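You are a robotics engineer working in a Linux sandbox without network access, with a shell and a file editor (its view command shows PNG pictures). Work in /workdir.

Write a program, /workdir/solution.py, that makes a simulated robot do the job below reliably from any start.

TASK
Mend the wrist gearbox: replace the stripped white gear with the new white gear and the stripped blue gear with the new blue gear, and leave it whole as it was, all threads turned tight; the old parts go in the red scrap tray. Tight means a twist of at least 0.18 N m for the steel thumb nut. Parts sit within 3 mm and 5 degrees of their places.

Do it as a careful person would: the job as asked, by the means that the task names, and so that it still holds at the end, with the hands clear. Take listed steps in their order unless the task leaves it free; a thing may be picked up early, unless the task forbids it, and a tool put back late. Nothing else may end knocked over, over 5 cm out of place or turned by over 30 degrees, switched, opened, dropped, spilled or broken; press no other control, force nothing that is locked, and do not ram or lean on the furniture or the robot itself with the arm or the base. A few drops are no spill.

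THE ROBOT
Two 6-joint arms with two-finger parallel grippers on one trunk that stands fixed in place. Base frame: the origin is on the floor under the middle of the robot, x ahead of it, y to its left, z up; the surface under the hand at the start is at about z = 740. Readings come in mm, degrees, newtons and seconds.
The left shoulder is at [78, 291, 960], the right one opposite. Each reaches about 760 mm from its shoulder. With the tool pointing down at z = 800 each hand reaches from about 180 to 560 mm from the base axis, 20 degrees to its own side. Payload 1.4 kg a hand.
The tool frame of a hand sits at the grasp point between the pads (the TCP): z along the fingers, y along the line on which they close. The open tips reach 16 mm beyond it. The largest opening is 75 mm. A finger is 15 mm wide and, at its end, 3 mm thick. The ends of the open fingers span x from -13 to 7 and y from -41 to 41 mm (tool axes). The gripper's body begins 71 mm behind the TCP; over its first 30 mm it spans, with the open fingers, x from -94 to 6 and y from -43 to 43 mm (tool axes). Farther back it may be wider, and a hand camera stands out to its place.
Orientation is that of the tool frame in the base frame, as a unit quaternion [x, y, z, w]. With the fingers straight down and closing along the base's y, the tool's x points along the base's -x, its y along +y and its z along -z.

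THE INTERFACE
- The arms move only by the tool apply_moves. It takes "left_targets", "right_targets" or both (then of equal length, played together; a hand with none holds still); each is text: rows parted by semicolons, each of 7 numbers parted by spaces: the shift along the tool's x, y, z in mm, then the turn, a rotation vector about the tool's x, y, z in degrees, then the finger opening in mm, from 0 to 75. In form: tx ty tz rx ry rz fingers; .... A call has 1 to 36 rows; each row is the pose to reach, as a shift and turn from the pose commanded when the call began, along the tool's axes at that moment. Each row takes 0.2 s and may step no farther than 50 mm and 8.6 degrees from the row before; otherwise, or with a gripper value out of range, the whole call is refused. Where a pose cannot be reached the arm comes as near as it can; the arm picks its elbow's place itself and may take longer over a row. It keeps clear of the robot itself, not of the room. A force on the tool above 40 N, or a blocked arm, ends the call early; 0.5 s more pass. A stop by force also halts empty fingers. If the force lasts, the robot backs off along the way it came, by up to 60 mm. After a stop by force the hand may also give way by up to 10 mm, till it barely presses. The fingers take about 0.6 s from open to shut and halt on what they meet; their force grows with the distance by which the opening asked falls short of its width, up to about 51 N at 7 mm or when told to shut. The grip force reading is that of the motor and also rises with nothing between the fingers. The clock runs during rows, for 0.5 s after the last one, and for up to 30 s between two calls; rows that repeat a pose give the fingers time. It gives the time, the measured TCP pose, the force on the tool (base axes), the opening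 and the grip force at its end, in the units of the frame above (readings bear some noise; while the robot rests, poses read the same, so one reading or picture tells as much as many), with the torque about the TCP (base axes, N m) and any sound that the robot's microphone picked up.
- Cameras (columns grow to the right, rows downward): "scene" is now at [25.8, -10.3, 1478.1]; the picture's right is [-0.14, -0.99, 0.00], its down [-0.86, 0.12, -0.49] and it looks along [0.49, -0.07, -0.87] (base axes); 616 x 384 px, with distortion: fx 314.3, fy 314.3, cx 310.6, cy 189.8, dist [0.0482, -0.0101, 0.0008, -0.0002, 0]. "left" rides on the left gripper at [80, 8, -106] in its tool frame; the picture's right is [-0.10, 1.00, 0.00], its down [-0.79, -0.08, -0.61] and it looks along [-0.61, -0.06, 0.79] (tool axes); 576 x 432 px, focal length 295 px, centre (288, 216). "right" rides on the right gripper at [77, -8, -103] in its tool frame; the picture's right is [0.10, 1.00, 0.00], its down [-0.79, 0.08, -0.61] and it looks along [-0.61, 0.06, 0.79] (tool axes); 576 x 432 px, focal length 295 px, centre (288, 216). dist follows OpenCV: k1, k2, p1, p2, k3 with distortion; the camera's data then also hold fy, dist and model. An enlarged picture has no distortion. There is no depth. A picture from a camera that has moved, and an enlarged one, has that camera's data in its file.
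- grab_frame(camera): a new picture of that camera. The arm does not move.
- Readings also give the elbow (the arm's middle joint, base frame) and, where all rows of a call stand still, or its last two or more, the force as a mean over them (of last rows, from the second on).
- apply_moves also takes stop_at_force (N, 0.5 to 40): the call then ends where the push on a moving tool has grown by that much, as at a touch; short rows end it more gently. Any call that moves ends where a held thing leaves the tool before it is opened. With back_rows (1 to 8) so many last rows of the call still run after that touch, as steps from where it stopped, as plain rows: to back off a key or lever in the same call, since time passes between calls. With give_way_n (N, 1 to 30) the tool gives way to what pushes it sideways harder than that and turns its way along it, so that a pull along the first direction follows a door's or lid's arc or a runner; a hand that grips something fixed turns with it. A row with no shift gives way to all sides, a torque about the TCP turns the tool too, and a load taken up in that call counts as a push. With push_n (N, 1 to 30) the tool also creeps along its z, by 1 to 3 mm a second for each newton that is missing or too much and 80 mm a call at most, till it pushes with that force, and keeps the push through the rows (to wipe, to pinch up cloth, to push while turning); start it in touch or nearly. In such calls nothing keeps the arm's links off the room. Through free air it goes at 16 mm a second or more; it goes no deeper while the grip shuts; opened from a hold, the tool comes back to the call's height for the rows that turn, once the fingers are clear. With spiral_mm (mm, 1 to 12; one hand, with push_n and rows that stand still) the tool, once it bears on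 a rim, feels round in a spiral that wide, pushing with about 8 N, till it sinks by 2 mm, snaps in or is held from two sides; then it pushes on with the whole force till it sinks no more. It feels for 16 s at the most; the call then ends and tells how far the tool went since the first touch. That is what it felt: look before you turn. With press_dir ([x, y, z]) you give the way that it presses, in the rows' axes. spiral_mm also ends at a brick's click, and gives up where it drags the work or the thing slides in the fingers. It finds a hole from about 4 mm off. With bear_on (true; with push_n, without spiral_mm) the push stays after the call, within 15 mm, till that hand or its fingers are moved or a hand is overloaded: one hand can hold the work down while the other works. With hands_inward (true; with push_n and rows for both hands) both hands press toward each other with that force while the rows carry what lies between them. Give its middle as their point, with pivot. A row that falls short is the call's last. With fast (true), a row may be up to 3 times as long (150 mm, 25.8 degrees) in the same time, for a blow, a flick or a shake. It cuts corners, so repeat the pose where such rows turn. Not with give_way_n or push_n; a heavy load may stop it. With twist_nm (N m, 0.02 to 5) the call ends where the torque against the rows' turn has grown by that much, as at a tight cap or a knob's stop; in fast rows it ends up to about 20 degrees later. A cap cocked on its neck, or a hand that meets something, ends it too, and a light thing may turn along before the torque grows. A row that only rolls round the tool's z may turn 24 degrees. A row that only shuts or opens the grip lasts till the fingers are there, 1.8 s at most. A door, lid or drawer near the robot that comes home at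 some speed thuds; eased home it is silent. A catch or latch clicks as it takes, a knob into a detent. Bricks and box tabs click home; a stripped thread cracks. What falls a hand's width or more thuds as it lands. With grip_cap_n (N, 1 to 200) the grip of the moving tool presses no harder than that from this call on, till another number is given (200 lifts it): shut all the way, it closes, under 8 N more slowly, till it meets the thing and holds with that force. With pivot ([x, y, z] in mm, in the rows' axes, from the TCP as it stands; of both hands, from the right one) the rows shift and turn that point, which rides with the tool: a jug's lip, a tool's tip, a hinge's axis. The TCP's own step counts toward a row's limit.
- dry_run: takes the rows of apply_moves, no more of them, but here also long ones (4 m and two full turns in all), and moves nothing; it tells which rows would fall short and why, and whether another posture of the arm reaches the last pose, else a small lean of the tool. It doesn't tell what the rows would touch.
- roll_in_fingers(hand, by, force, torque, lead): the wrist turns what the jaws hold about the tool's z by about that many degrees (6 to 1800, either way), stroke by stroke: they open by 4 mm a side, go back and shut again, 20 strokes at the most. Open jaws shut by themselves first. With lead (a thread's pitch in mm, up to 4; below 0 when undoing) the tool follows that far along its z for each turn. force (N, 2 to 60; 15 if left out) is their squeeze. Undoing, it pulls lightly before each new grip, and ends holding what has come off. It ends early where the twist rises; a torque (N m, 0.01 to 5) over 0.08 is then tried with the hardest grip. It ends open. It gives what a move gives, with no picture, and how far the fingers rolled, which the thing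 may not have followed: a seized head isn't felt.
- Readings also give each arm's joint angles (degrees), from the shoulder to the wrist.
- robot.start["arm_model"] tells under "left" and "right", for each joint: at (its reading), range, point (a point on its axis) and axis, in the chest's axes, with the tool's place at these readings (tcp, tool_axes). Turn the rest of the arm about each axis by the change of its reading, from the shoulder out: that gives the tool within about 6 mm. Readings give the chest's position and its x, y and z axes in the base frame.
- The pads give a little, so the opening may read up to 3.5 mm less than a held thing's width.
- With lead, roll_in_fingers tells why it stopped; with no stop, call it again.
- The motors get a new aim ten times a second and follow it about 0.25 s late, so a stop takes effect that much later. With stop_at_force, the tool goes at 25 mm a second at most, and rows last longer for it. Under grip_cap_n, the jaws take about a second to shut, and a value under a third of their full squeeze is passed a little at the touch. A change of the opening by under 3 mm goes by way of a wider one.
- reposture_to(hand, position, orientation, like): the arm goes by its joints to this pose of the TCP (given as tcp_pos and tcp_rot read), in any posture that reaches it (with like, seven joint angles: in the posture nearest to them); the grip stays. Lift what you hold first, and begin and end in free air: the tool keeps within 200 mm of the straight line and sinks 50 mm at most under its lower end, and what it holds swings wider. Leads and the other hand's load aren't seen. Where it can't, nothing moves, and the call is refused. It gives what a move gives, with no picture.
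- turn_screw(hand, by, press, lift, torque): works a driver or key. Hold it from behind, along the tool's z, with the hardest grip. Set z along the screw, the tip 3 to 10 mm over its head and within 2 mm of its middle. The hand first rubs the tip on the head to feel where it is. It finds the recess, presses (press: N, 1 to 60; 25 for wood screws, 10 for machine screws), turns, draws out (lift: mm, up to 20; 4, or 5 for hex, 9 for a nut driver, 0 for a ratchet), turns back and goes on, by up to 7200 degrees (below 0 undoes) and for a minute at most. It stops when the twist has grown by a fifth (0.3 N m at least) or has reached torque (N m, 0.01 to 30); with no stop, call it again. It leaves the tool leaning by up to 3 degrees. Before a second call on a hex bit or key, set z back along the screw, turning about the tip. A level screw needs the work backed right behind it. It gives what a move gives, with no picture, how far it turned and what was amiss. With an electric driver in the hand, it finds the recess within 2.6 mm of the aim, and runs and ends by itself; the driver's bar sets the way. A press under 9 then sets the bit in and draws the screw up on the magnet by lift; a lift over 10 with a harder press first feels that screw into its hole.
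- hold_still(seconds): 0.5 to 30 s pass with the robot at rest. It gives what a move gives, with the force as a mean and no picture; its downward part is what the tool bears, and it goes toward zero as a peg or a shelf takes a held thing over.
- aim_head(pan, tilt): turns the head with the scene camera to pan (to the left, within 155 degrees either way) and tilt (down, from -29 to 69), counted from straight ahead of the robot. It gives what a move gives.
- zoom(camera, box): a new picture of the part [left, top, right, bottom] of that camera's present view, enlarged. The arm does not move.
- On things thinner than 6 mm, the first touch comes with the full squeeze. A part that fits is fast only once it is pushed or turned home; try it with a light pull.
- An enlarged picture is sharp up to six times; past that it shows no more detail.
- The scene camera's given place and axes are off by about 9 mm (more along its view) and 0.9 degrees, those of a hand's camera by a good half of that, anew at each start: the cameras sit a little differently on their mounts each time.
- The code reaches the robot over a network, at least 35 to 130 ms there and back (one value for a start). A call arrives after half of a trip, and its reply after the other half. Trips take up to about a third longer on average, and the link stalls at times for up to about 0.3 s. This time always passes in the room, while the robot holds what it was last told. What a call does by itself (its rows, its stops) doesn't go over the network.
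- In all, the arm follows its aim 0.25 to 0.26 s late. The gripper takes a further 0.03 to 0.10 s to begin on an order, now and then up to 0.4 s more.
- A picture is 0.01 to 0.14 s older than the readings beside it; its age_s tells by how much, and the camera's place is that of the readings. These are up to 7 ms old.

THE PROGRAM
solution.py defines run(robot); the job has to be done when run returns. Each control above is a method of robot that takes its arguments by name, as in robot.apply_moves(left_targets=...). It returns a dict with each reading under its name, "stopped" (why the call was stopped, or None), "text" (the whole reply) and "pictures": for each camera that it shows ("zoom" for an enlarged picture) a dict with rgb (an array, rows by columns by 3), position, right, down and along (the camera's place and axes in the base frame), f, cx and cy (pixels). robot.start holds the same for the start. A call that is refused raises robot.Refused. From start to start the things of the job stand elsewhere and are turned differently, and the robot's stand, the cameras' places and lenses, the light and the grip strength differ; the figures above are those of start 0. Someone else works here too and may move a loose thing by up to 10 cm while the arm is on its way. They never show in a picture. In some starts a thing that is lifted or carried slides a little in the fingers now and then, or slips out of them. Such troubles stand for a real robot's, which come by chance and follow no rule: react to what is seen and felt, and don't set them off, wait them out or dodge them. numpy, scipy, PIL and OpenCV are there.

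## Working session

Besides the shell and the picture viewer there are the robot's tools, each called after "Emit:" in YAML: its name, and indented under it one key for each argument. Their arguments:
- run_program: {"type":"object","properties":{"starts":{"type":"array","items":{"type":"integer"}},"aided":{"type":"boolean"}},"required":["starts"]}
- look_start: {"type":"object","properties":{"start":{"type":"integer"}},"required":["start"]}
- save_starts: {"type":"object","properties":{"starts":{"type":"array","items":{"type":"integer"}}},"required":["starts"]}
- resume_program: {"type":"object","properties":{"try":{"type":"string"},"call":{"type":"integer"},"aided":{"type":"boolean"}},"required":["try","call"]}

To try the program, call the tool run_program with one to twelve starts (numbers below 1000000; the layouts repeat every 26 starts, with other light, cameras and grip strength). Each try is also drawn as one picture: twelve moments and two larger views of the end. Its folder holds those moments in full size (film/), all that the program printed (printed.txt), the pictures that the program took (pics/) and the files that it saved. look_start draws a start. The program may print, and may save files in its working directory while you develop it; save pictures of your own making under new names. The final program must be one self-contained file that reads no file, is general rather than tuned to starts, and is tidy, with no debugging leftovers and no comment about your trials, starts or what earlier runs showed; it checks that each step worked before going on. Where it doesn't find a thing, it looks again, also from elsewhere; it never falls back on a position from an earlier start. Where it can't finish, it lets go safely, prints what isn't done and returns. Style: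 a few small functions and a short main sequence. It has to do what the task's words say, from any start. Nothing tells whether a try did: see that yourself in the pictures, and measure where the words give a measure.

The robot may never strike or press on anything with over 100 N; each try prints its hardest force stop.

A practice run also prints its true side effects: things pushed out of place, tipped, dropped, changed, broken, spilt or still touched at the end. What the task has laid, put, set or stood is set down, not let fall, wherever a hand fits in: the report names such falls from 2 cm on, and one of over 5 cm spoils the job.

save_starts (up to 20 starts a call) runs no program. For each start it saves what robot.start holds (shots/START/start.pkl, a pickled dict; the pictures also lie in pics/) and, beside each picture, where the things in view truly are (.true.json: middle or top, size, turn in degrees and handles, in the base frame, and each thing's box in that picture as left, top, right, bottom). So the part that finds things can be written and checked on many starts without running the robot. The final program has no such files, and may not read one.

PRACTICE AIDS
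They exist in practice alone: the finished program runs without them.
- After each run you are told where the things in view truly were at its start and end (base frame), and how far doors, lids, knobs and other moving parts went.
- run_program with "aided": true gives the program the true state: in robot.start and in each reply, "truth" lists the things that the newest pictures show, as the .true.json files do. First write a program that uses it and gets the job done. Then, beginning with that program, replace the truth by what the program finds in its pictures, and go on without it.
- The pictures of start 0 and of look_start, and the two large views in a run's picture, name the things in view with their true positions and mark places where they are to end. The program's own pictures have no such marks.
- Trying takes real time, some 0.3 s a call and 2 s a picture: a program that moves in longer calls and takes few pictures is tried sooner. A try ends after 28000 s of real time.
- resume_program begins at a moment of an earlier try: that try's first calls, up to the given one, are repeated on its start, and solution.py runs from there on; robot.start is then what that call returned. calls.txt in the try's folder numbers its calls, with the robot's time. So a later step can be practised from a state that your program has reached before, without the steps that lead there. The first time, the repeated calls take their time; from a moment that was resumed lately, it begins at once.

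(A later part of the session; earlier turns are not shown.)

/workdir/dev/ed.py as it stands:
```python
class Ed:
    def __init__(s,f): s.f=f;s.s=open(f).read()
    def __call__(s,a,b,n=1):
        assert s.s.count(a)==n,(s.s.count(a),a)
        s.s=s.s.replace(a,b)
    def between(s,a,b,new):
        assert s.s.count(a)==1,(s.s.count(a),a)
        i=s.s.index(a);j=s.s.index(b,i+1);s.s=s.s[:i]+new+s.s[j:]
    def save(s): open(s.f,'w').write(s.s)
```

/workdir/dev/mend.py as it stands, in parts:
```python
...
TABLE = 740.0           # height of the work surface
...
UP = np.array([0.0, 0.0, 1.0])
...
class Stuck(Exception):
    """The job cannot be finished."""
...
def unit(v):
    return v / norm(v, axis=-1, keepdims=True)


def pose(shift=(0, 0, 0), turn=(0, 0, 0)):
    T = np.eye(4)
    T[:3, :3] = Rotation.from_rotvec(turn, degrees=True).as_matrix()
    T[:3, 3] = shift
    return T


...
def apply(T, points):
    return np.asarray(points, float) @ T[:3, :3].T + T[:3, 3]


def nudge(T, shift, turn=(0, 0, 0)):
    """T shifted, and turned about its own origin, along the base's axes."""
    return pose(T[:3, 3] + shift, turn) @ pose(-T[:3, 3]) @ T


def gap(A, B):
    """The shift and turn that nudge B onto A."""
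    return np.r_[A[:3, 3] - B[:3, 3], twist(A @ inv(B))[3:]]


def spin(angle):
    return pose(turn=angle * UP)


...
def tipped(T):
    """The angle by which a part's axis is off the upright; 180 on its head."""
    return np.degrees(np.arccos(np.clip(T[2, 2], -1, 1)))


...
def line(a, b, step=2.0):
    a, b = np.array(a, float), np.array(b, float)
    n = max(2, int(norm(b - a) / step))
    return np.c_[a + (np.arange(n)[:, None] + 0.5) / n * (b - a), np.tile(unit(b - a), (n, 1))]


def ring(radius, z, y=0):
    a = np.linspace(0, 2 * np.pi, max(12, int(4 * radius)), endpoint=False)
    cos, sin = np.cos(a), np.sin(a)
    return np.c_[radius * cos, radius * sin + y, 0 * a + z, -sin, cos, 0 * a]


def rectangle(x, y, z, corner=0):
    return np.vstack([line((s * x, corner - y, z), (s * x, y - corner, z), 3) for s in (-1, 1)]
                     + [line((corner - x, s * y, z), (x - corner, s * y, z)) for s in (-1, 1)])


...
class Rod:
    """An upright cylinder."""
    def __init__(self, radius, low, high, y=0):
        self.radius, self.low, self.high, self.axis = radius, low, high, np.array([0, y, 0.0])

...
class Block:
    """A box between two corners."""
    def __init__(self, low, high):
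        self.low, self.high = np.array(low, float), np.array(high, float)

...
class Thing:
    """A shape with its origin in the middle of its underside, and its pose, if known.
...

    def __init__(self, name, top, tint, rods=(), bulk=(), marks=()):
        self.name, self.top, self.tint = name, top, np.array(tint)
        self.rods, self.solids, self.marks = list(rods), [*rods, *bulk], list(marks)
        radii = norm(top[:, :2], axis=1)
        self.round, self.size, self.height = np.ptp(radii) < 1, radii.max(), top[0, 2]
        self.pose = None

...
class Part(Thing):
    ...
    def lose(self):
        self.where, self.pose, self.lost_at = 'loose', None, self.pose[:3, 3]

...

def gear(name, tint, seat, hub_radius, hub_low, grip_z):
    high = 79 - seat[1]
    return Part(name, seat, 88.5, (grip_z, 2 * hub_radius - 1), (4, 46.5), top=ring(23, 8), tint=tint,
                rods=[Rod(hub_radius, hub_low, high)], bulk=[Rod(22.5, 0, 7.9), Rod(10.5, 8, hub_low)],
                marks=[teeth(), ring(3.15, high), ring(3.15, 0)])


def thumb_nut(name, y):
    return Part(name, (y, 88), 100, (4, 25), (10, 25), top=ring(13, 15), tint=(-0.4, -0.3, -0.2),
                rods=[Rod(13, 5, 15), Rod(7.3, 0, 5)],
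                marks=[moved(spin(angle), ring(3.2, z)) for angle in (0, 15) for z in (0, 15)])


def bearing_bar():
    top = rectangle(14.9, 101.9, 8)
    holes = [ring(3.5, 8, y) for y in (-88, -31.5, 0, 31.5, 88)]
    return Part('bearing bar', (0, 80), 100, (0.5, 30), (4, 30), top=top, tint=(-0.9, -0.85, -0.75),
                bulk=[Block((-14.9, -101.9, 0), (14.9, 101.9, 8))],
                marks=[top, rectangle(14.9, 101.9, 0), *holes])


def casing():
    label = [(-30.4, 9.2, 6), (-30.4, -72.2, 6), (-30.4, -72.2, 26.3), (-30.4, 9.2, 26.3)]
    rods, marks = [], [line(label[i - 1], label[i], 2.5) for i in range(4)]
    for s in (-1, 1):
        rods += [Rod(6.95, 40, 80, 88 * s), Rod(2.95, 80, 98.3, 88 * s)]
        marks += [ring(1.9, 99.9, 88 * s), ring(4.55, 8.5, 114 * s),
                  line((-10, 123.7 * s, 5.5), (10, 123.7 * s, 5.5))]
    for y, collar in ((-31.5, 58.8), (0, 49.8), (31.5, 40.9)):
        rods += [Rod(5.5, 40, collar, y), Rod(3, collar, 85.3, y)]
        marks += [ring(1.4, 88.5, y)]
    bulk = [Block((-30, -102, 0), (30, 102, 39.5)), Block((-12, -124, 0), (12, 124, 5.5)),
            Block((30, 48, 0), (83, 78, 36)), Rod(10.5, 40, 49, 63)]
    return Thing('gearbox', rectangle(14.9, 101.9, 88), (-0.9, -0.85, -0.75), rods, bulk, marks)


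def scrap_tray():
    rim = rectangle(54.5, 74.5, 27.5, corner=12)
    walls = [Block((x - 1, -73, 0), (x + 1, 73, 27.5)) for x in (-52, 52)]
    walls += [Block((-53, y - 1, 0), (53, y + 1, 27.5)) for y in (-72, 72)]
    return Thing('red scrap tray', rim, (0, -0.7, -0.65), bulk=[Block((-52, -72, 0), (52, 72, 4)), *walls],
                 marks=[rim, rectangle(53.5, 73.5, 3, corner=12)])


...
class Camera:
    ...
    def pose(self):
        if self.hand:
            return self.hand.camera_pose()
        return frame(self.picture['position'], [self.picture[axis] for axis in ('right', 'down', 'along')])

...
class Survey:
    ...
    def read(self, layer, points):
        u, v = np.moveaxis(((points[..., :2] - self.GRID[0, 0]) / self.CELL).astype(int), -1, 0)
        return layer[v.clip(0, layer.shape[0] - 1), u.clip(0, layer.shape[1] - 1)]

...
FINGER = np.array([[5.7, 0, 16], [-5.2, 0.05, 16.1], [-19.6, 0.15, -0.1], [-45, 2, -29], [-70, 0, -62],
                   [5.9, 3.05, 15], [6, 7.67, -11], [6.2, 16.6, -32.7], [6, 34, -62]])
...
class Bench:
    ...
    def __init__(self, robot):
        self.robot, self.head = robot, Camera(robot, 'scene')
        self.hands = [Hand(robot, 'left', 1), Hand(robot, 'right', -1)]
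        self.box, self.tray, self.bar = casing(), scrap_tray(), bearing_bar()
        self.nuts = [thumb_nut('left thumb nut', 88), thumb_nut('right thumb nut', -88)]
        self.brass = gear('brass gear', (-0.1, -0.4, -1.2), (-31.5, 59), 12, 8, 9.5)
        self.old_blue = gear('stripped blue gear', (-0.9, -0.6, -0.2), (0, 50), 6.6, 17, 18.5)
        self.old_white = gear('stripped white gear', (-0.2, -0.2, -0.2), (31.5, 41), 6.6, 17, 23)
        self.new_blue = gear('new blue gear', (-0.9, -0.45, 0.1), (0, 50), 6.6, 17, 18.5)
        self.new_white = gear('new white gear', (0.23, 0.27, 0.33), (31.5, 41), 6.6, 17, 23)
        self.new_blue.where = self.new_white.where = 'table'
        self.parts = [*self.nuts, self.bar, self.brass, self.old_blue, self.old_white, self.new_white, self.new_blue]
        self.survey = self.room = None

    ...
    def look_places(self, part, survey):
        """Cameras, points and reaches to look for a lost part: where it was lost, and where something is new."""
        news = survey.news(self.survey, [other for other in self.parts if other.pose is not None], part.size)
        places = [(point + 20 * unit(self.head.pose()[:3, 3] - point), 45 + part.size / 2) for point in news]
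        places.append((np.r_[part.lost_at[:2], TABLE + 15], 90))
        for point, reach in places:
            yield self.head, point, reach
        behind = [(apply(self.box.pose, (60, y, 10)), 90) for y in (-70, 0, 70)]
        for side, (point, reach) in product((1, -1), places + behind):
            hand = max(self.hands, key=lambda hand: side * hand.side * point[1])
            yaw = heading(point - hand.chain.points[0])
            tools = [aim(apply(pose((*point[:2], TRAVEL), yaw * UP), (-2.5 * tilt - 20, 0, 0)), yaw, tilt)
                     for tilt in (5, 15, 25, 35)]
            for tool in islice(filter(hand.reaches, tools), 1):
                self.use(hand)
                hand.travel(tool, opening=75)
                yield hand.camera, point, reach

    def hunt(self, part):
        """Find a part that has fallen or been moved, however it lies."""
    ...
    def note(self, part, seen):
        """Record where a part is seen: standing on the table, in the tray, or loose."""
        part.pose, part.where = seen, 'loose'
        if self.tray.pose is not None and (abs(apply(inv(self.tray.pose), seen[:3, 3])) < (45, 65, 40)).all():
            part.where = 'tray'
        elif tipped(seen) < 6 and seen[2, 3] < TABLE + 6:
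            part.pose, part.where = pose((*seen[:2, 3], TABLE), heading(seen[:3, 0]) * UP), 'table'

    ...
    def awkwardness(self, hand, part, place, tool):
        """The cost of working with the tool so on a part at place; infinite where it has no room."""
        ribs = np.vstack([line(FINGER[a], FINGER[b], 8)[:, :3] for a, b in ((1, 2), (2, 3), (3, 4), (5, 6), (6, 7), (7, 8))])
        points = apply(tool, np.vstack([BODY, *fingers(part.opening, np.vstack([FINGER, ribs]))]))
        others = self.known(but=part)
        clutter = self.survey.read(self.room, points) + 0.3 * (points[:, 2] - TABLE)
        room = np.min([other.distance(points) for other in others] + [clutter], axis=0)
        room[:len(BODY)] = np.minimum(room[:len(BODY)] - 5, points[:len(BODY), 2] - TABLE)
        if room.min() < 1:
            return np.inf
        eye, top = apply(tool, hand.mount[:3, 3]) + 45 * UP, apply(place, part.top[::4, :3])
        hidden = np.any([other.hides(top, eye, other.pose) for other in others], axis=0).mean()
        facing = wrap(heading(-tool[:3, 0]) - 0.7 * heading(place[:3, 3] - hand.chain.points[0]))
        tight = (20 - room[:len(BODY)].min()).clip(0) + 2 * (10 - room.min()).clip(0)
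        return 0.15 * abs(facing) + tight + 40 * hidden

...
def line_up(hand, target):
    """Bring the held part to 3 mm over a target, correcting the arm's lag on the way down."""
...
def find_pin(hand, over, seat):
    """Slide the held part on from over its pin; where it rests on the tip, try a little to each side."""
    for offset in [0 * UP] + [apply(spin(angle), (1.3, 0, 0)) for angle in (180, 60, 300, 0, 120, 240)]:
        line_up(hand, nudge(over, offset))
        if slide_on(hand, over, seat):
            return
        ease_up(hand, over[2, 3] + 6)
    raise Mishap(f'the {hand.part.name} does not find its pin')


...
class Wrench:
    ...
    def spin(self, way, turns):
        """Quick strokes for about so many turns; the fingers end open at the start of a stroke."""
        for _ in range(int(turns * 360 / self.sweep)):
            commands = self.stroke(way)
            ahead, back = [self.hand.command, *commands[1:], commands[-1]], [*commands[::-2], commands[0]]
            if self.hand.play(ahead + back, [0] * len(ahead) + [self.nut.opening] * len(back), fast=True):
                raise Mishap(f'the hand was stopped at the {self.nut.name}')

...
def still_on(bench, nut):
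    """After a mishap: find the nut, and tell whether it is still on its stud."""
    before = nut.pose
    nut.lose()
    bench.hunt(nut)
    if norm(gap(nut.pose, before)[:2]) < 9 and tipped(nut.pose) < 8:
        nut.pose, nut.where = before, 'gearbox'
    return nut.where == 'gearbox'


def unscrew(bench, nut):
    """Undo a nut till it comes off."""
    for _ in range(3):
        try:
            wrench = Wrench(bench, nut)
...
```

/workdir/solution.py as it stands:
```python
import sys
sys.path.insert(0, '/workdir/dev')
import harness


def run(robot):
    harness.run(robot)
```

```bash
cd /workdir; cp dev/mend.py dev/mend_v4.py; cat > /tmp/e1.py <<'EOF'
from ed import Ed
rep=Ed('dev/mend.py')
rep('''    """Slide the held part on from over its pin; where it rests on the tip, try a little to each side."""
    for offset in [0 * UP] + [apply(spin(angle), (1.3, 0, 0)) for angle in (180, 60, 300, 0, 120, 240)]:
        line_up(hand, nudge(over, offset))
''','''    """Slide the held part on from over its pin; where it rests on the tip, try a little to each side."""
    back = unit(hand.pose()[:3, 0] * [1, 1, 0])
    over = nudge(over, 0.6 * hand.part.round * back)        # the leaning hand goes forward as it presses
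    for offset in [0 * UP] + [apply(spin(angle), 1.3 * back) for angle in (60, 300, 180, 0, 120, 240)]:
        line_up(hand, nudge(over, offset))
''')
rep('''    before = nut.pose
    nut.lose()
    bench.hunt(nut)
    if norm(gap(nut.pose, before)[:2]) < 9 and tipped(nut.pose) < 8:
        nut.pose, nut.where = before, 'gearbox'
    return nut.where == 'gearbox'
''','''    before = nut.pose
    nut.lose()
    for _ in range(3):
        try:
            bench.hunt(nut)
            if norm(gap(nut.pose, before)[:2]) < 9 and tipped(nut.pose) < 8:
                nut.pose, nut.where = before, 'gearbox'
            return nut.where == 'gearbox'
        except Mishap as mishap:
            print(mishap)
    raise Stuck(f'cannot find the {nut.name}')
''')
rep('seen[2, 3] < TABLE + 6:','seen[2, 3] < TABLE + 8:')
rep('def __init__(self, name, top, tint, rods=(), bulk=(), marks=()):','def __init__(self, name, top, rods=(), bulk=(), marks=(), tint=(0, 0, 0)):')
rep('def gear(name, tint, seat, hub_radius, hub_low, grip_z):','def gear(name, seat, hub_radius, hub_low, grip_z, tint=(0, 0, 0)):')
rep("top=ring(13, 15), tint=(-0.4, -0.3, -0.2),\n                rods=[Rod(13, 5, 15), Rod(7.3, 0, 5)],","top=ring(13, 15), rods=[Rod(13, 5, 15), Rod(7.3, 0, 5)],")
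rep("top=top, tint=(-0.9, -0.85, -0.75),","top=top,")
rep("Thing('gearbox', rectangle(14.9, 101.9, 88), (-0.9, -0.85, -0.75), rods, bulk, marks)","Thing('gearbox', rectangle(14.9, 101.9, 88), rods, bulk, marks, tint=(-0.9, -0.85, -0.75))")
rep("""rim, (0, -0.7, -0.65), bulk=[Block((-52, -72, 0), (52, 72, 4)), *walls],
                 marks=[rim, rectangle(53.5, 73.5, 3, corner=12)])""","""rim, bulk=[Block((-52, -72, 0), (52, 72, 4)), *walls],
                 marks=[rim, rectangle(53.5, 73.5, 3, corner=12)], tint=(0, -0.7, -0.65))""")
rep("gear('brass gear', (-0.1, -0.4, -1.2), (-31.5, 59), 12, 8, 9.5)","gear('brass gear', (-31.5, 59), 12, 8, 9.5)")
rep("gear('stripped blue gear', (-0.9, -0.6, -0.2), (0, 50), 6.6, 17, 18.5)","gear('stripped blue gear', (0, 50), 6.6, 17, 18.5)")
rep("gear('stripped white gear', (-0.2, -0.2, -0.2), (31.5, 41), 6.6, 17, 23)","gear('stripped white gear', (31.5, 41), 6.6, 17, 23)")
rep("gear('new blue gear', (-0.9, -0.45, 0.1), (0, 50), 6.6, 17, 18.5)","gear('new blue gear', (0, 50), 6.6, 17, 18.5, tint=(-0.9, -0.45, 0.1))")
rep("gear('new white gear', (0.23, 0.27, 0.33), (31.5, 41), 6.6, 17, 23)","gear('new white gear', (31.5, 41), 6.6, 17, 23, tint=(0.23, 0.27, 0.33))")
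rep('"""Cameras, points and reaches to look for a lost part: where it was lost, and where something is new."""',
    '"""Cameras, points and reaches to look for a lost part: where something is new, and where it was lost.\n\n        The head looks first; then the hands do, also behind the gearbox.\n        """')
rep('''        ribs = np.vstack([line(FINGER[a], FINGER[b], 8)[:, :3] for a, b in ((1, 2), (2, 3), (3, 4), (5, 6), (6, 7), (7, 8))])
''','''        ribs = np.vstack([line(FINGER[i], FINGER[i + 1], 8)[:, :3] for i in (1, 2, 3, 5, 6, 7)])
''')
rep.save()
EOF
PYTHONPATH=dev python3 /tmp/e1.py; awk 'length>120{print FILENAME": "FNR": "length}' dev/mend.py; grep -n "tint" dev/mend.py; python3 -c "
import ast,sys,re
src=open('dev/mend.py').read();t=ast.parse(src)
names=[n.name for n in ast.walk(t) if isinstance(n,(ast.FunctionDef,ast.ClassDef))]
for n in names:
    if len(re.findall(r'\b'+n+r'\b',src))<2: print('unused',n)
for n in ('deepcopy','islice','product','itemgetter','qmc','first','second','TIGHT','THREAD'): print(n,len(re.findall(r'\b'+n+r'\b',src)),end='; ')
"
```

```text
174:    outline by which it is spotted from afar, and tint is its log colour over the table's.
177:    def __init__(self, name, top, rods=(), bulk=(), marks=(), tint=(0, 0, 0)):
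178:        self.name, self.top, self.tint = name, top, np.array(tint)
236:def gear(name, seat, hub_radius, hub_low, grip_z, tint=(0, 0, 0)):
238:    return Part(name, seat, 88.5, (grip_z, 2 * hub_radius - 1), (4, 46.5), top=ring(23, 8), tint=tint,
268:    return Thing('gearbox', rectangle(14.9, 101.9, 88), rods, bulk, marks, tint=(-0.9, -0.85, -0.75))
276:                 marks=[rim, rectangle(53.5, 73.5, 3, corner=12)], tint=(0, -0.7, -0.65))
505:        tint = np.log(image + 25) - np.log(cv2.medianBlur(image.astype(np.uint8), 151) + 25.0)
506:        like = np.exp(-(norm(tint - thing.tint, axis=2) / (0.3 + 0.4 * norm(thing.tint))) ** 2)
808:        self.new_blue = gear('new blue gear', (0, 50), 6.6, 17, 18.5, tint=(-0.9, -0.45, 0.1))
809:        self.new_white = gear('new white gear', (31.5, 41), 6.6, 17, 23, tint=(0.23, 0.27, 0.33))
deepcopy 2; islice 6; product 4; itemgetter 3; qmc 2; first 16; second 3; TIGHT 2; THREAD 4; 
```

```bash
cd /workdir; cp dev/mend.py solution.py; python3 -c "import solution; print('ok')"
```

```text
ok
```

Emit:
run_program:
  starts: [117,123,109,113]
  aided: false

```text
start 117: the program ran to its end; ended at 911 s after 493 calls; force stops 0; side effects: none; picture: runs/029_start117/film.png
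truly, at the start (base frame, mm): white gear middle [376.0, 135.0, 759.0], turned 57.0 degrees; blue gear middle [424.0, 438.0, 755.0], turned -95.0 degrees; brass gear middle [490.0, 18.0, 809.0], turned -90.0 degrees; bearing bar middle [490.0, 50.0, 824.0], turned -90.0 degrees; steel thumb nut middle [490.0, 138.0, 835.0], turned -90.0 degrees; steel thumb nut middle [490.0, -38.0, 835.0], turned -90.0 degrees; stripped white gear middle [490.0, 81.0, 800.0], turned -90.0 degrees; stripped blue gear middle [490.0, 50.0, 804.0], turned -90.0 degrees; red scrap tray top [490.0, -240.0, 744.0], turned -90.0 degrees; red scrap tray middle [490.0, -240.0, 754.0], turned -90.0 degrees
truly, at the end (base frame, mm): white gear middle [490.0, 81.0, 800.0], turned 68.0 degrees; blue gear middle [490.0, 50.0, 804.0], turned -105.0 degrees; brass gear middle [490.0, 19.0, 809.0], turned -86.0 degrees; bearing bar middle [490.0, 49.0, 824.0], turned -90.0 degrees; steel thumb nut middle [490.0, 138.0, 835.0], turned 58.0 degrees; steel thumb nut middle [490.0, -38.0, 835.0], turned 36.0 degrees; stripped white gear middle [492.0, -273.0, 763.0], turned -100.0 degrees; stripped blue gear middle [491.0, -211.0, 759.0], turned -86.0 degrees; red scrap tray top [490.0, -240.0, 744.0], turned -90.0 degrees; red scrap tray middle [490.0, -240.0, 754.0], turned -90.0 degrees
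The gearbox is mended.

start 123: the program ran to its end; ended at 1017 s after 537 calls; force stops 0; side effects: none; picture: runs/029_start123/film.png
truly, at the start (base frame, mm): white gear middle [421.0, 277.0, 759.0], turned 98.0 degrees; blue gear middle [599.0, -116.0, 755.0], turned -165.0 degrees; brass gear middle [490.0, -82.0, 809.0], turned -90.0 degrees; bearing bar middle [490.0, -50.0, 824.0], turned -90.0 degrees; steel thumb nut middle [490.0, 38.0, 835.0], turned -90.0 degrees; steel thumb nut middle [490.0, -138.0, 835.0], turned -90.0 degrees; stripped white gear middle [490.0, -19.0, 800.0], turned -90.0 degrees; stripped blue gear middle [490.0, -50.0, 804.0], turned -90.0 degrees; red scrap tray top [490.0, -340.0, 744.0], turned -90.0 degrees; red scrap tray middle [490.0, -340.0, 754.0], turned -90.0 degrees
truly, at the end (base frame, mm): white gear middle [490.0, -19.0, 800.0], turned 140.0 degrees; blue gear middle [490.0, -50.0, 804.0], turned 178.0 degrees; brass gear middle [490.0, -82.0, 809.0], turned -104.0 degrees; bearing bar middle [490.0, -51.0, 824.0], turned -90.0 degrees; steel thumb nut middle [490.0, 38.0, 835.0], turned 12.0 degrees; steel thumb nut middle [490.0, -138.0, 835.0], turned 41.0 degrees; stripped white gear middle [491.0, -371.0, 763.0], turned -103.0 degrees; stripped blue gear middle [491.0, -310.0, 759.0], turned -108.0 degrees; red scrap tray top [490.0, -340.0, 744.0], turned -90.0 degrees; red scrap tray middle [490.0, -340.0, 754.0], turned -90.0 degrees
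the new white gear is not where it was
The gearbox is mended.

start 109: the program ran to its end; ended at 930 s after 505 calls; force stops 0; side effects: none; picture: runs/029_start109/film.png
truly, at the start (base frame, mm): white gear middle [565.0, 20.0, 759.0], turned 180.0 degrees; blue gear middle [433.0, 227.0, 755.0], turned -168.0 degrees; brass gear middle [490.0, -182.0, 809.0], turned -90.0 degrees; bearing bar middle [490.0, -150.0, 824.0], turned -90.0 degrees; steel thumb nut middle [490.0, -62.0, 835.0], turned -90.0 degrees; steel thumb nut middle [490.0, -238.0, 835.0], turned -90.0 degrees; stripped white gear middle [490.0, -119.0, 800.0], turned -90.0 degrees; stripped blue gear middle [490.0, -150.0, 804.0], turned -90.0 degrees; red scrap tray top [490.0, -440.0, 744.0], turned -90.0 degrees; red scrap tray middle [490.0, -440.0, 754.0], turned -90.0 degrees
truly, at the end (base frame, mm): white gear middle [490.0, -119.0, 800.0], turned 160.0 degrees; blue gear middle [490.0, -150.0, 804.0], turned -178.0 degrees; brass gear middle [490.0, -182.0, 809.0], turned -91.0 degrees; bearing bar middle [490.0, -151.0, 824.0], turned -90.0 degrees; steel thumb nut middle [490.0, -62.0, 835.0], turned 14.0 degrees; steel thumb nut middle [490.0, -238.0, 835.0], turned 53.0 degrees; stripped white gear middle [488.0, -470.0, 763.0], turned -119.0 degrees; stripped blue gear middle [488.0, -408.0, 759.0], turned -108.0 degrees; red scrap tray top [490.0, -440.0, 744.0], turned -90.0 degrees; red scrap tray middle [490.0, -440.0, 754.0], turned -90.0 degrees
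The gearbox is mended.

start 113: the program ran to its end; ended at 881 s after 488 calls; force stops 0; side effects: none; picture: runs/029_start113/film.png
truly, at the start (base frame, mm): white gear middle [573.0, 217.0, 759.0], turned 49.0 degrees; blue gear middle [593.0, 315.0, 755.0], turned -47.0 degrees; brass gear middle [490.0, 18.0, 809.0], turned -90.0 degrees; bearing bar middle [490.0, 50.0, 824.0], turned -90.0 degrees; steel thumb nut middle [490.0, 138.0, 835.0], turned -90.0 degrees; steel thumb nut middle [490.0, -38.0, 835.0], turned -90.0 degrees; stripped white gear middle [490.0, 81.0, 800.0], turned -90.0 degrees; stripped blue gear middle [490.0, 50.0, 804.0], turned -90.0 degrees; red scrap tray top [490.0, -240.0, 744.0], turned -90.0 degrees; red scrap tray middle [490.0, -240.0, 754.0], turned -90.0 degrees
truly, at the end (base frame, mm): white gear middle [490.0, 81.0, 800.0], turned 56.0 degrees; blue gear middle [490.0, 50.0, 804.0], turned -54.0 degrees; brass gear middle [490.0, 19.0, 809.0], turned -81.0 degrees; bearing bar middle [491.0, 49.0, 824.0], turned -90.0 degrees; steel thumb nut middle [490.0, 138.0, 835.0], turned 53.0 degrees; steel thumb nut middle [490.0, -38.0, 835.0], turned 35.0 degrees; stripped white gear middle [492.0, -270.0, 763.0], turned -102.0 degrees; stripped blue gear middle [490.0, -212.0, 759.0], turned -90.0 degrees; red scrap tray top [490.0, -240.0, 744.0], turned -90.0 degrees; red scrap tray middle [490.0, -240.0, 754.0], turned -90.0 degrees
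The gearbox is mended.
```

View /workdir/runs/029_start123/film.png

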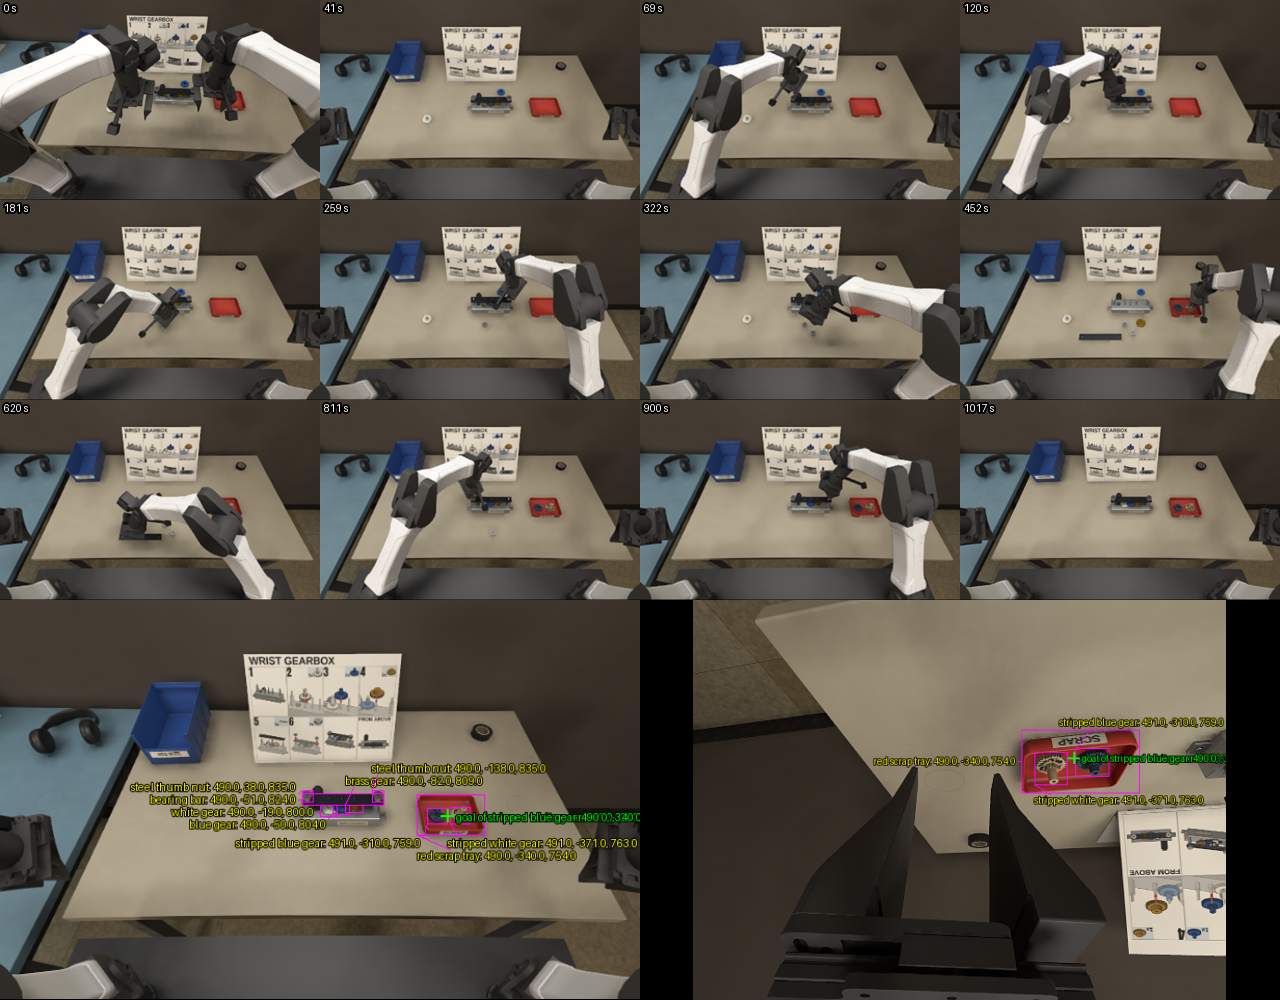

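```bash
cd /workdir; ls runs/029_start123 runs/029_start123/film; tail -25 runs/029_start123/calls.txt | cut -c1-220; du -sh runs; df -h . | tail -1
```

```text
runs/029_start123:
calls.txt
film
film.png
pics
printed.txt
solution.py

runs/029_start123/film:
00_0s.png
01_41s.png
02_69s.png
03_120s.png
04_181s.png
05_259s.png
06_322s.png
07_452s.png
08_620s.png
09_811s.png
10_900s.png
11_1017s.png
513 967.5 s apply_moves
514 972.2 s apply_moves
515 977.1 s apply_moves
516 982.0 s apply_moves
517 986.8 s apply_moves
518 987.9 s apply_moves
519 992.7 s apply_moves
520 993.7 s apply_moves
521 997.6 s apply_moves
522 998.6 s apply_moves
523 1002.3 s apply_moves
524 1003.4 s apply_moves
525 1004.4 s apply_moves
526 1005.5 s apply_moves
527 1006.3 s apply_moves
528 1007.3 s apply_moves
529 1008.2 s reposture_to
530 1009.3 s apply_moves
531 1010.3 s apply_moves
532 1011.4 s hold_still
533 1011.5 s grab_frame
534 1011.7 s zoom
535 1012.1 s zoom
536 1013.5 s apply_moves
537 1017.2 s apply_moves
7.1G	runs
/dev/vda        252G  8.6G   73G  11% /
```

```bash
cd /workdir; grep -A9 "> tighten" runs/028_start22/log.txt | grep -v "^--" | cut -c1-200 | tail -34; cat dev/exp.py | head -40; grep -l "exp" runs/*/printed.txt | head; ls runs | tr '\n' ' '
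```

```text
 430   727 > tighten
 431   728   . l app 1 -0 0 0 -0 -0 -0 0  => [485.5 137.1 848.2] o 24.1 F [ 5. -2.  0.] Mz 0.04 e77 
 432   733   . l app 20 -10 2 3 45 -2 111 0 {'twist_nm': 0.22} => [492.2 141.9 849.2] o 24.4 F [ 4. -5.  1.] Mz 0.09 e77 
 433   734   . l app 1 -0 0 0 0 0 -0 38  => [492.2 142.5 848.8] o 38.3 F [ 1. -1.  1.] Mz 0.01 e77 
 434   737   . l app 15 -6 -8 4 -45 2 -111 38  => [485.3 136.5 847.9] o 38.3 F [-2.  1. -0.] Mz -0.07 e77 
 434   737 > tighten
 435   738   . l app 1 0 0 0 -0 -0 0 0  => [485.5 136.  847.4] o 24.1 F [-2.  0. -0.] Mz -0.02 e77 
 436   740   . l app 20 -10 2 2 45 -2 111 0 {'twist_nm': 0.22} => [486.5 138.6 847.5] o 24.1 F [-2.  1. -0.] Mz -0.04 e83 stopped in row 5 (left hand): the torque grew by the amount asked; the command
 437   741   . l app 2 0 0 -0 1 -0 4 0  => [486.5 139.  847.7] o 24.1 F [ 4. -3.  4.] Mz 0.29 e84 
 438   742   . l app 2 -0 0 0 1 -0 4 0  => [486.6 139.1 847.4] o 24.1 F [ 3. -2.  2.] Mz 0.29 e84 
 439   743   . l app 2 0 0 -0 1 -0 4 0  => [486.4 138.6 847.3] o 24.1 F [-5.  1.  0.] Mz 0.33 e85 
 440   744   . l app 2 0 0 -0 1 -0 4 0  => [486.6 138.8 847.7] o 24.1 F [ 1. -1.  0.] Mz 0.44 e86 
 441   745   . l app 1 0 0 0 -0 0 -0 38  => [485.8 140.  846.5] o 38.3 F [ 2. -2. -0.] Mz 0.04 e86 
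 442   746   . l app 2 -19 0 -52 -0 0 -0 38  => [485.9 139.  901.2] o 38.3 F [-2.  1. -2.] Mz -0.01 e78 
 443   747   . l rep 1   => [486.  139.3 901. ] o 38.3 F [ 0.  0. -0.] Mz 0.01 e78 
 503   876 > tighten
 504   877   . r app 1 0 0 0 0 0 0 0  => [488.7 -50.6 846.9] o 24.4 F [5. 2. 2.] Mz 0.03 e56 
 505   882   . r app 20 -11 -0 4 45 -4 111 0 {'twist_nm': 0.22} => [489.2 -38.4 847. ] o 24.4 F [-8. -5. -0.] Mz 0.08 e56 
 506   883   . r app 1 -0 -0 0 0 0 0 38  => [489.1 -40.3 846.5] o 38.3 F [7. 5. 0.] Mz -0.04 e56 
 507   887   . r app 15 -5 -10 3 -45 4 -111 38  => [488.6 -50.4 845.7] o 38.3 F [-7. -3.  0.] Mz 0.01 e56 
 507   887 > tighten
 508   888   . r app 1 0 0 0 0 -0 -0 0  => [489.  -50.5 845.4] o 24.4 F [-0.  0.  0.] Mz 0.01 e57 
 509   890   . r app 20 -11 -0 3 45 -4 111 0 {'twist_nm': 0.22} => [486.6 -47.5 844.3] o 24.4 F [-1. -1.  1.] Mz -0.02 e68 stopped in row 7 (right hand): the torque grew by the amount asked; the comma
 510   891   . r app 2 -0 0 0 1 -0 4 0  => [486.3 -46.9 844.4] o 24.4 F [-4. -2. -1.] Mz 0.26 e69 
 511   892   . r app 2 -0 0 0 1 -0 4 0  => [486.7 -47.1 844.7] o 24.4 F [ 1.  1. -0.] Mz 0.3 e70 
 512   893   . r app 2 0 0 0 1 -0 4 0  => [486.6 -46.8 844.6] o 24.4 F [-2. -1.  0.] Mz 0.36 e70 
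 513   894   . r app 1 0 0 0 0 -0 -0 38  => [485.1 -46.2 843.8] o 38.3 F [ 0. -0. -1.] Mz 0.0 e70 
 514   895   . r app 2 -20 1 -55 0 -0 0 38  => [484.6 -47.  901.9] o 38.3 F [-0. -1. -1.] Mz -0.03 e61 
 515   896   . r rep 1   => [484.5 -46.8 901.5] o 38.3 F [2. 1. 0.] Mz 0.02 e61 
 516   897   . r app 2 -3 0 0 6 -1 14 38  => [485.6 -45.5 902.1] o 38.3 F [ 1. -1.  0.] Mz 0.05 e62 
from mend import *
import mend
def capture(H):
    def slide(bench,hand,seat):
        part=hand.part;over=nudge(seat,(bench.box.pose[2,3]+part.entry-seat[2,3])*UP)
        over=over@spin(wrap(heading(part.pose[:3,0])-heading(over[:3,0])))
        for off in [(0,0),(1,0),(0,1),(-1,0),(0,-1),(-1,-1),(-1,1),(1,1),(1,-1),(2,0),(0,2),(-2,0),(0,-2),(0,0),(-3,0),(-2,-2),(-2,2),(0,0)]:
            line_up(hand,nudge(over,(*off,0)))
            a=gap(part.pose,over)[:3]
            t=[t['centre'] for t in hand.robot.grab_frame(camera=hand.name)['truth'] if 'nut' in t['name'] and t['centre'][2]>840]
            hand.rise(seat[2,3]-4-part.pose[2,3],step=3,stop_at_force=8)
            b=gap(part.pose,over)[:3];c=''
            if b[2]>-3:
                hand.rise(seat[2,3]-4-part.pose[2,3],step=3,stop_at_force=13);c=gap(part.pose,over)[:3]
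            H.log('CAP',off,'hover',a,t,'end',b,c)
            hand.rise(over[2,3]+12-part.pose[2,3],step=4,stop_at_force=25);hand.resync()
            hand.move(nudge(over,9*UP)@hand.grasp,step=15,rest=1)
        raise Stuck('experiment over')
    mend.slide_on=slide
runs/026_start19/printed.txt
002_start1 004_start0 005_start0 006_start0 007_start0 008_start0 008_start2 008_start7 009_start0 009_start2 009_start7 010_start0 011_start0 012_start0 013_start0 014_start0 015_start0 016_start0 017_start0 018_start52 018_start53 018_start57 018_start60 018_start62 018_start65 018_start68 018_start69 018_start71 018_start72 018_start74 018_start77 019_start16 020_start0 020_start57 021_start0 021_start57 022_start1 022_start17 022_start19 022_start3 022_start4 022_start57 022_start6 022_start68 023_start10 023_start11 023_start18 023_start8 024_start43 024_start54 024_start59 024_start61 025_start12 025_start13 025_start14 025_start19 026_start19 027_start14 027_start15 027_start20 027_start21 028_start10 028_start11 028_start18 028_start22 028_start23 028_start24 028_start25 028_start8 029_start109 029_start113 029_start117 029_start123 
```

Emit:
run_program:
  starts: [130,158,189,220,250,277,300,333]
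  aided: false

```text
start 130: the program ran to its end; ended at 936 s after 505 calls; force stops 0; side effects: none; picture: runs/030_start130/film.png
truly, at the start (base frame, mm): white gear middle [495.0, 230.0, 759.0], turned -79.0 degrees; blue gear middle [401.0, 212.0, 755.0], turned -150.0 degrees; brass gear middle [490.0, 18.0, 809.0], turned -90.0 degrees; bearing bar middle [490.0, 50.0, 824.0], turned -90.0 degrees; steel thumb nut middle [490.0, 138.0, 835.0], turned -90.0 degrees; steel thumb nut middle [490.0, -38.0, 835.0], turned -90.0 degrees; stripped white gear middle [490.0, 81.0, 800.0], turned -90.0 degrees; stripped blue gear middle [490.0, 50.0, 804.0], turned -90.0 degrees; red scrap tray top [490.0, -240.0, 744.0], turned -90.0 degrees; red scrap tray middle [490.0, -240.0, 754.0], turned -90.0 degrees; leaflet middle [683.0, 128.0, 873.0], turned -99.0 degrees
truly, at the end (base frame, mm): white gear middle [490.0, 81.0, 800.0], turned -80.0 degrees; blue gear middle [490.0, 50.0, 804.0], turned -140.0 degrees; brass gear middle [490.0, 18.0, 809.0], turned -80.0 degrees; bearing bar middle [490.0, 50.0, 824.0], turned -90.0 degrees; steel thumb nut middle [490.0, 138.0, 835.0], turned 43.0 degrees; steel thumb nut middle [490.0, -38.0, 835.0], turned 33.0 degrees; stripped white gear middle [492.0, -271.0, 763.0], turned -100.0 degrees; stripped blue gear middle [490.0, -210.0, 759.0], turned -88.0 degrees; red scrap tray top [490.0, -240.0, 744.0], turned -90.0 degrees; red scrap tray middle [490.0, -240.0, 754.0], turned -90.0 degrees
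the brass gear is not where it was
The gearbox is mended.

start 158: the program ran to its end; ended at 916 s after 478 calls; force stops 0; side effects: none; picture: runs/030_start158/film.png
truly, at the start (base frame, mm): white gear middle [370.0, -44.0, 759.0], turned -78.0 degrees; blue gear middle [467.0, 181.0, 755.0], turned 163.0 degrees; brass gear middle [490.0, -82.0, 809.0], turned -90.0 degrees; bearing bar middle [490.0, -50.0, 824.0], turned -90.0 degrees; steel thumb nut middle [490.0, 38.0, 835.0], turned -90.0 degrees; steel thumb nut middle [490.0, -138.0, 835.0], turned -90.0 degrees; stripped white gear middle [490.0, -19.0, 800.0], turned -90.0 degrees; stripped blue gear middle [490.0, -50.0, 804.0], turned -90.0 degrees; red scrap tray top [490.0, -340.0, 744.0], turned -90.0 degrees; red scrap tray middle [490.0, -340.0, 754.0], turned -90.0 degrees
truly, at the end (base frame, mm): white gear middle [490.0, -19.0, 800.0], turned -113.0 degrees; blue gear middle [490.0, -50.0, 804.0], turned 174.0 degrees; brass gear middle [490.0, -82.0, 809.0], turned -90.0 degrees; bearing bar middle [490.0, -50.0, 824.0], turned -90.0 degrees; steel thumb nut middle [490.0, 38.0, 835.0], turned 58.0 degrees; steel thumb nut middle [490.0, -138.0, 835.0], turned 53.0 degrees; stripped white gear middle [490.0, -371.0, 763.0], turned -101.0 degrees; stripped blue gear middle [493.0, -313.0, 759.0], turned -107.0 degrees; red scrap tray top [490.0, -340.0, 744.0], turned -90.0 degrees; red scrap tray middle [490.0, -340.0, 754.0], turned -90.0 degrees
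The gearbox is mended.

start 189: the program ran to its end; ended at 901 s after 493 calls; force stops 0; side effects: none; picture: runs/030_start189/film.png
truly, at the start (base frame, mm): white gear middle [461.0, 103.0, 759.0], turned 62.0 degrees; blue gear middle [462.0, 319.0, 755.0], turned 37.0 degrees; brass gear middle [490.0, -132.0, 809.0], turned -90.0 degrees; bearing bar middle [490.0, -100.0, 824.0], turned -90.0 degrees; steel thumb nut middle [490.0, -12.0, 835.0], turned -90.0 degrees; steel thumb nut middle [490.0, -188.0, 835.0], turned -90.0 degrees; stripped white gear middle [490.0, -69.0, 800.0], turned -90.0 degrees; stripped blue gear middle [490.0, -100.0, 804.0], turned -90.0 degrees; red scrap tray top [490.0, -390.0, 744.0], turned -90.0 degrees; red scrap tray middle [490.0, -390.0, 754.0], turned -90.0 degrees
truly, at the end (base frame, mm): white gear middle [490.0, -69.0, 800.0], turned 42.0 degrees; blue gear middle [490.0, -100.0, 804.0], turned -50.0 degrees; brass gear middle [490.0, -132.0, 809.0], turned -104.0 degrees; bearing bar middle [490.0, -100.0, 824.0], turned -90.0 degrees; steel thumb nut middle [490.0, -12.0, 835.0], turned 35.0 degrees; steel thumb nut middle [490.0, -188.0, 835.0], turned 56.0 degrees; stripped white gear middle [491.0, -421.0, 763.0], turned -121.0 degrees; stripped blue gear middle [490.0, -359.0, 759.0], turned -120.0 degrees; red scrap tray top [490.0, -390.0, 744.0], turned -90.0 degrees; red scrap tray middle [490.0, -390.0, 754.0], turned -90.0 degrees
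the fingers missed the new blue gear
The gearbox is mended.

start 220: the program ran to its end; ended at 889 s after 476 calls; force stops 0; side effects: none; picture: runs/030_start220/film.png
truly, at the start (base frame, mm): white gear middle [477.0, 317.0, 759.0], turned 132.0 degrees; blue gear middle [629.0, 299.0, 755.0], turned -179.0 degrees; brass gear middle [490.0, -82.0, 809.0], turned -90.0 degrees; bearing bar middle [490.0, -50.0, 824.0], turned -90.0 degrees; steel thumb nut middle [490.0, 38.0, 835.0], turned -90.0 degrees; steel thumb nut middle [490.0, -138.0, 835.0], turned -90.0 degrees; stripped white gear middle [490.0, -19.0, 800.0], turned -90.0 degrees; stripped blue gear middle [490.0, -50.0, 804.0], turned -90.0 degrees; red scrap tray top [490.0, -340.0, 744.0], turned -90.0 degrees; red scrap tray middle [490.0, -340.0, 754.0], turned -90.0 degrees
truly, at the end (base frame, mm): white gear middle [490.0, -19.0, 800.0], turned 116.0 degrees; blue gear middle [490.0, -50.0, 804.0], turned 173.0 degrees; brass gear middle [490.0, -82.0, 809.0], turned -90.0 degrees; bearing bar middle [490.0, -51.0, 824.0], turned -90.0 degrees; steel thumb nut middle [490.0, 38.0, 835.0], turned 64.0 degrees; steel thumb nut middle [490.0, -138.0, 835.0], turned 59.0 degrees; stripped white gear middle [488.0, -369.0, 763.0], turned -102.0 degrees; stripped blue gear middle [488.0, -310.0, 759.0], turned -106.0 degrees; red scrap tray top [490.0, -340.0, 744.0], turned -90.0 degrees; red scrap tray middle [490.0, -340.0, 754.0], turned -90.0 degrees
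The gearbox is mended.

start 250: the program ran to its end; ended at 937 s after 507 calls; force stops 0; side effects: none; picture: runs/030_start250/film.png
truly, at the start (base frame, mm): white gear middle [747.0, 54.0, 759.0], turned -3.0 degrees; blue gear middle [638.0, 11.0, 755.0], turned -126.0 degrees; brass gear middle [490.0, -182.0, 809.0], turned -90.0 degrees; bearing bar middle [490.0, -150.0, 824.0], turned -90.0 degrees; steel thumb nut middle [490.0, -62.0, 835.0], turned -90.0 degrees; steel thumb nut middle [490.0, -238.0, 835.0], turned -90.0 degrees; stripped white gear middle [490.0, -119.0, 800.0], turned -90.0 degrees; stripped blue gear middle [490.0, -150.0, 804.0], turned -90.0 degrees; red scrap tray top [490.0, -440.0, 744.0], turned -90.0 degrees; red scrap tray middle [490.0, -440.0, 754.0], turned -90.0 degrees
truly, at the end (base frame, mm): white gear middle [490.0, -119.0, 800.0], turned -28.0 degrees; blue gear middle [490.0, -150.0, 804.0], turned -125.0 degrees; brass gear middle [490.0, -182.0, 809.0], turned -90.0 degrees; bearing bar middle [490.0, -150.0, 824.0], turned -90.0 degrees; steel thumb nut middle [490.0, -62.0, 835.0], turned 30.0 degrees; steel thumb nut middle [490.0, -238.0, 835.0], turned 42.0 degrees; stripped white gear middle [491.0, -470.0, 763.0], turned -122.0 degrees; stripped blue gear middle [489.0, -409.0, 759.0], turned -110.0 degrees; red scrap tray top [490.0, -440.0, 744.0], turned -90.0 degrees; red scrap tray middle [490.0, -440.0, 754.0], turned -90.0 degrees
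The gearbox is mended.

start 277: the program ran to its end; ended at 873 s after 477 calls; force stops 0; side effects: none; picture: runs/030_start277/film.png
truly, at the start (base frame, mm): white gear middle [410.0, -33.0, 759.0], turned 103.0 degrees; blue gear middle [592.0, -33.0, 755.0], turned -165.0 degrees; brass gear middle [490.0, -132.0, 809.0], turned -90.0 degrees; bearing bar middle [490.0, -100.0, 824.0], turned -90.0 degrees; steel thumb nut middle [490.0, -12.0, 835.0], turned -90.0 degrees; steel thumb nut middle [490.0, -188.0, 835.0], turned -90.0 degrees; stripped white gear middle [490.0, -69.0, 800.0], turned -90.0 degrees; stripped blue gear middle [490.0, -100.0, 804.0], turned -90.0 degrees; red scrap tray top [490.0, -390.0, 744.0], turned -90.0 degrees; red scrap tray middle [490.0, -390.0, 754.0], turned -90.0 degrees
truly, at the end (base frame, mm): white gear middle [490.0, -69.0, 800.0], turned 100.0 degrees; blue gear middle [490.0, -100.0, 805.0], turned -163.0 degrees; brass gear middle [490.0, -132.0, 809.0], turned -88.0 degrees; bearing bar middle [490.0, -100.0, 824.0], turned -90.0 degrees; steel thumb nut middle [490.0, -12.0, 835.0], turned 29.0 degrees; steel thumb nut middle [490.0, -188.0, 835.0], turned 63.0 degrees; stripped white gear middle [490.0, -422.0, 763.0], turned -120.0 degrees; stripped blue gear middle [490.0, -360.0, 759.0], turned -109.0 degrees; red scrap tray top [490.0, -390.0, 744.0], turned -90.0 degrees; red scrap tray middle [490.0, -390.0, 754.0], turned -90.0 degrees
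The gearbox is mended.

start 300: the program ran to its end; ended at 941 s after 503 calls; force stops 0; side effects: none; picture: runs/030_start300/film.png
truly, at the start (base frame, mm): white gear middle [548.0, 160.0, 759.0], turned -65.0 degrees; blue gear middle [460.0, 287.0, 755.0], turned 70.0 degrees; brass gear middle [490.0, -82.0, 809.0], turned -90.0 degrees; bearing bar middle [490.0, -50.0, 824.0], turned -90.0 degrees; steel thumb nut middle [490.0, 38.0, 835.0], turned -90.0 degrees; steel thumb nut middle [490.0, -138.0, 835.0], turned -90.0 degrees; stripped white gear middle [490.0, -19.0, 800.0], turned -90.0 degrees; stripped blue gear middle [490.0, -50.0, 804.0], turned -90.0 degrees; red scrap tray top [490.0, -340.0, 744.0], turned -90.0 degrees; red scrap tray middle [490.0, -340.0, 754.0], turned -90.0 degrees
truly, at the end (base frame, mm): white gear middle [490.0, -19.0, 800.0], turned -67.0 degrees; blue gear middle [490.0, -50.0, 804.0], turned 60.0 degrees; brass gear middle [490.0, -82.0, 809.0], turned -90.0 degrees; bearing bar middle [490.0, -50.0, 824.0], turned -90.0 degrees; steel thumb nut middle [490.0, 38.0, 835.0], turned 28.0 degrees; steel thumb nut middle [490.0, -138.0, 835.0], turned 41.0 degrees; stripped white gear middle [488.0, -370.0, 763.0], turned -101.0 degrees; stripped blue gear middle [490.0, -310.0, 759.0], turned -109.0 degrees; red scrap tray top [490.0, -340.0, 744.0], turned -90.0 degrees; red scrap tray middle [490.0, -340.0, 754.0], turned -90.0 degrees
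the bearing bar is not where it was
The gearbox is mended.

start 333: the program ran to its end; ended at 875 s after 479 calls; force stops 0; side effects: none; picture: runs/030_start333/film.png
truly, at the start (base frame, mm): white gear middle [384.0, 214.0, 759.0], turned -122.0 degrees; blue gear middle [373.0, 60.0, 755.0], turned -54.0 degrees; brass gear middle [490.0, -82.0, 809.0], turned -90.0 degrees; bearing bar middle [490.0, -50.0, 824.0], turned -90.0 degrees; steel thumb nut middle [490.0, 38.0, 835.0], turned -90.0 degrees; steel thumb nut middle [490.0, -138.0, 835.0], turned -90.0 degrees; stripped white gear middle [490.0, -19.0, 800.0], turned -90.0 degrees; stripped blue gear middle [490.0, -50.0, 804.0], turned -90.0 degrees; red scrap tray top [490.0, -340.0, 744.0], turned -90.0 degrees; red scrap tray middle [490.0, -340.0, 754.0], turned -90.0 degrees; leaflet middle [694.0, -160.0, 873.0], turned -88.0 degrees
truly, at the end (base frame, mm): white gear middle [490.0, -19.0, 800.0], turned -100.0 degrees; blue gear middle [490.0, -50.0, 804.0], turned -88.0 degrees; brass gear middle [490.0, -82.0, 809.0], turned -91.0 degrees; bearing bar middle [490.0, -51.0, 824.0], turned -90.0 degrees; steel thumb nut middle [490.0, 38.0, 835.0], turned 62.0 degrees; steel thumb nut middle [490.0, -138.0, 835.0], turned 53.0 degrees; stripped white gear middle [488.0, -372.0, 763.0], turned -104.0 degrees; stripped blue gear middle [493.0, -312.0, 759.0], turned -108.0 degrees; red scrap tray top [490.0, -340.0, 744.0], turned -90.0 degrees; red scrap tray middle [490.0, -340.0, 754.0], turned -90.0 degrees
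The gearbox is mended.
```

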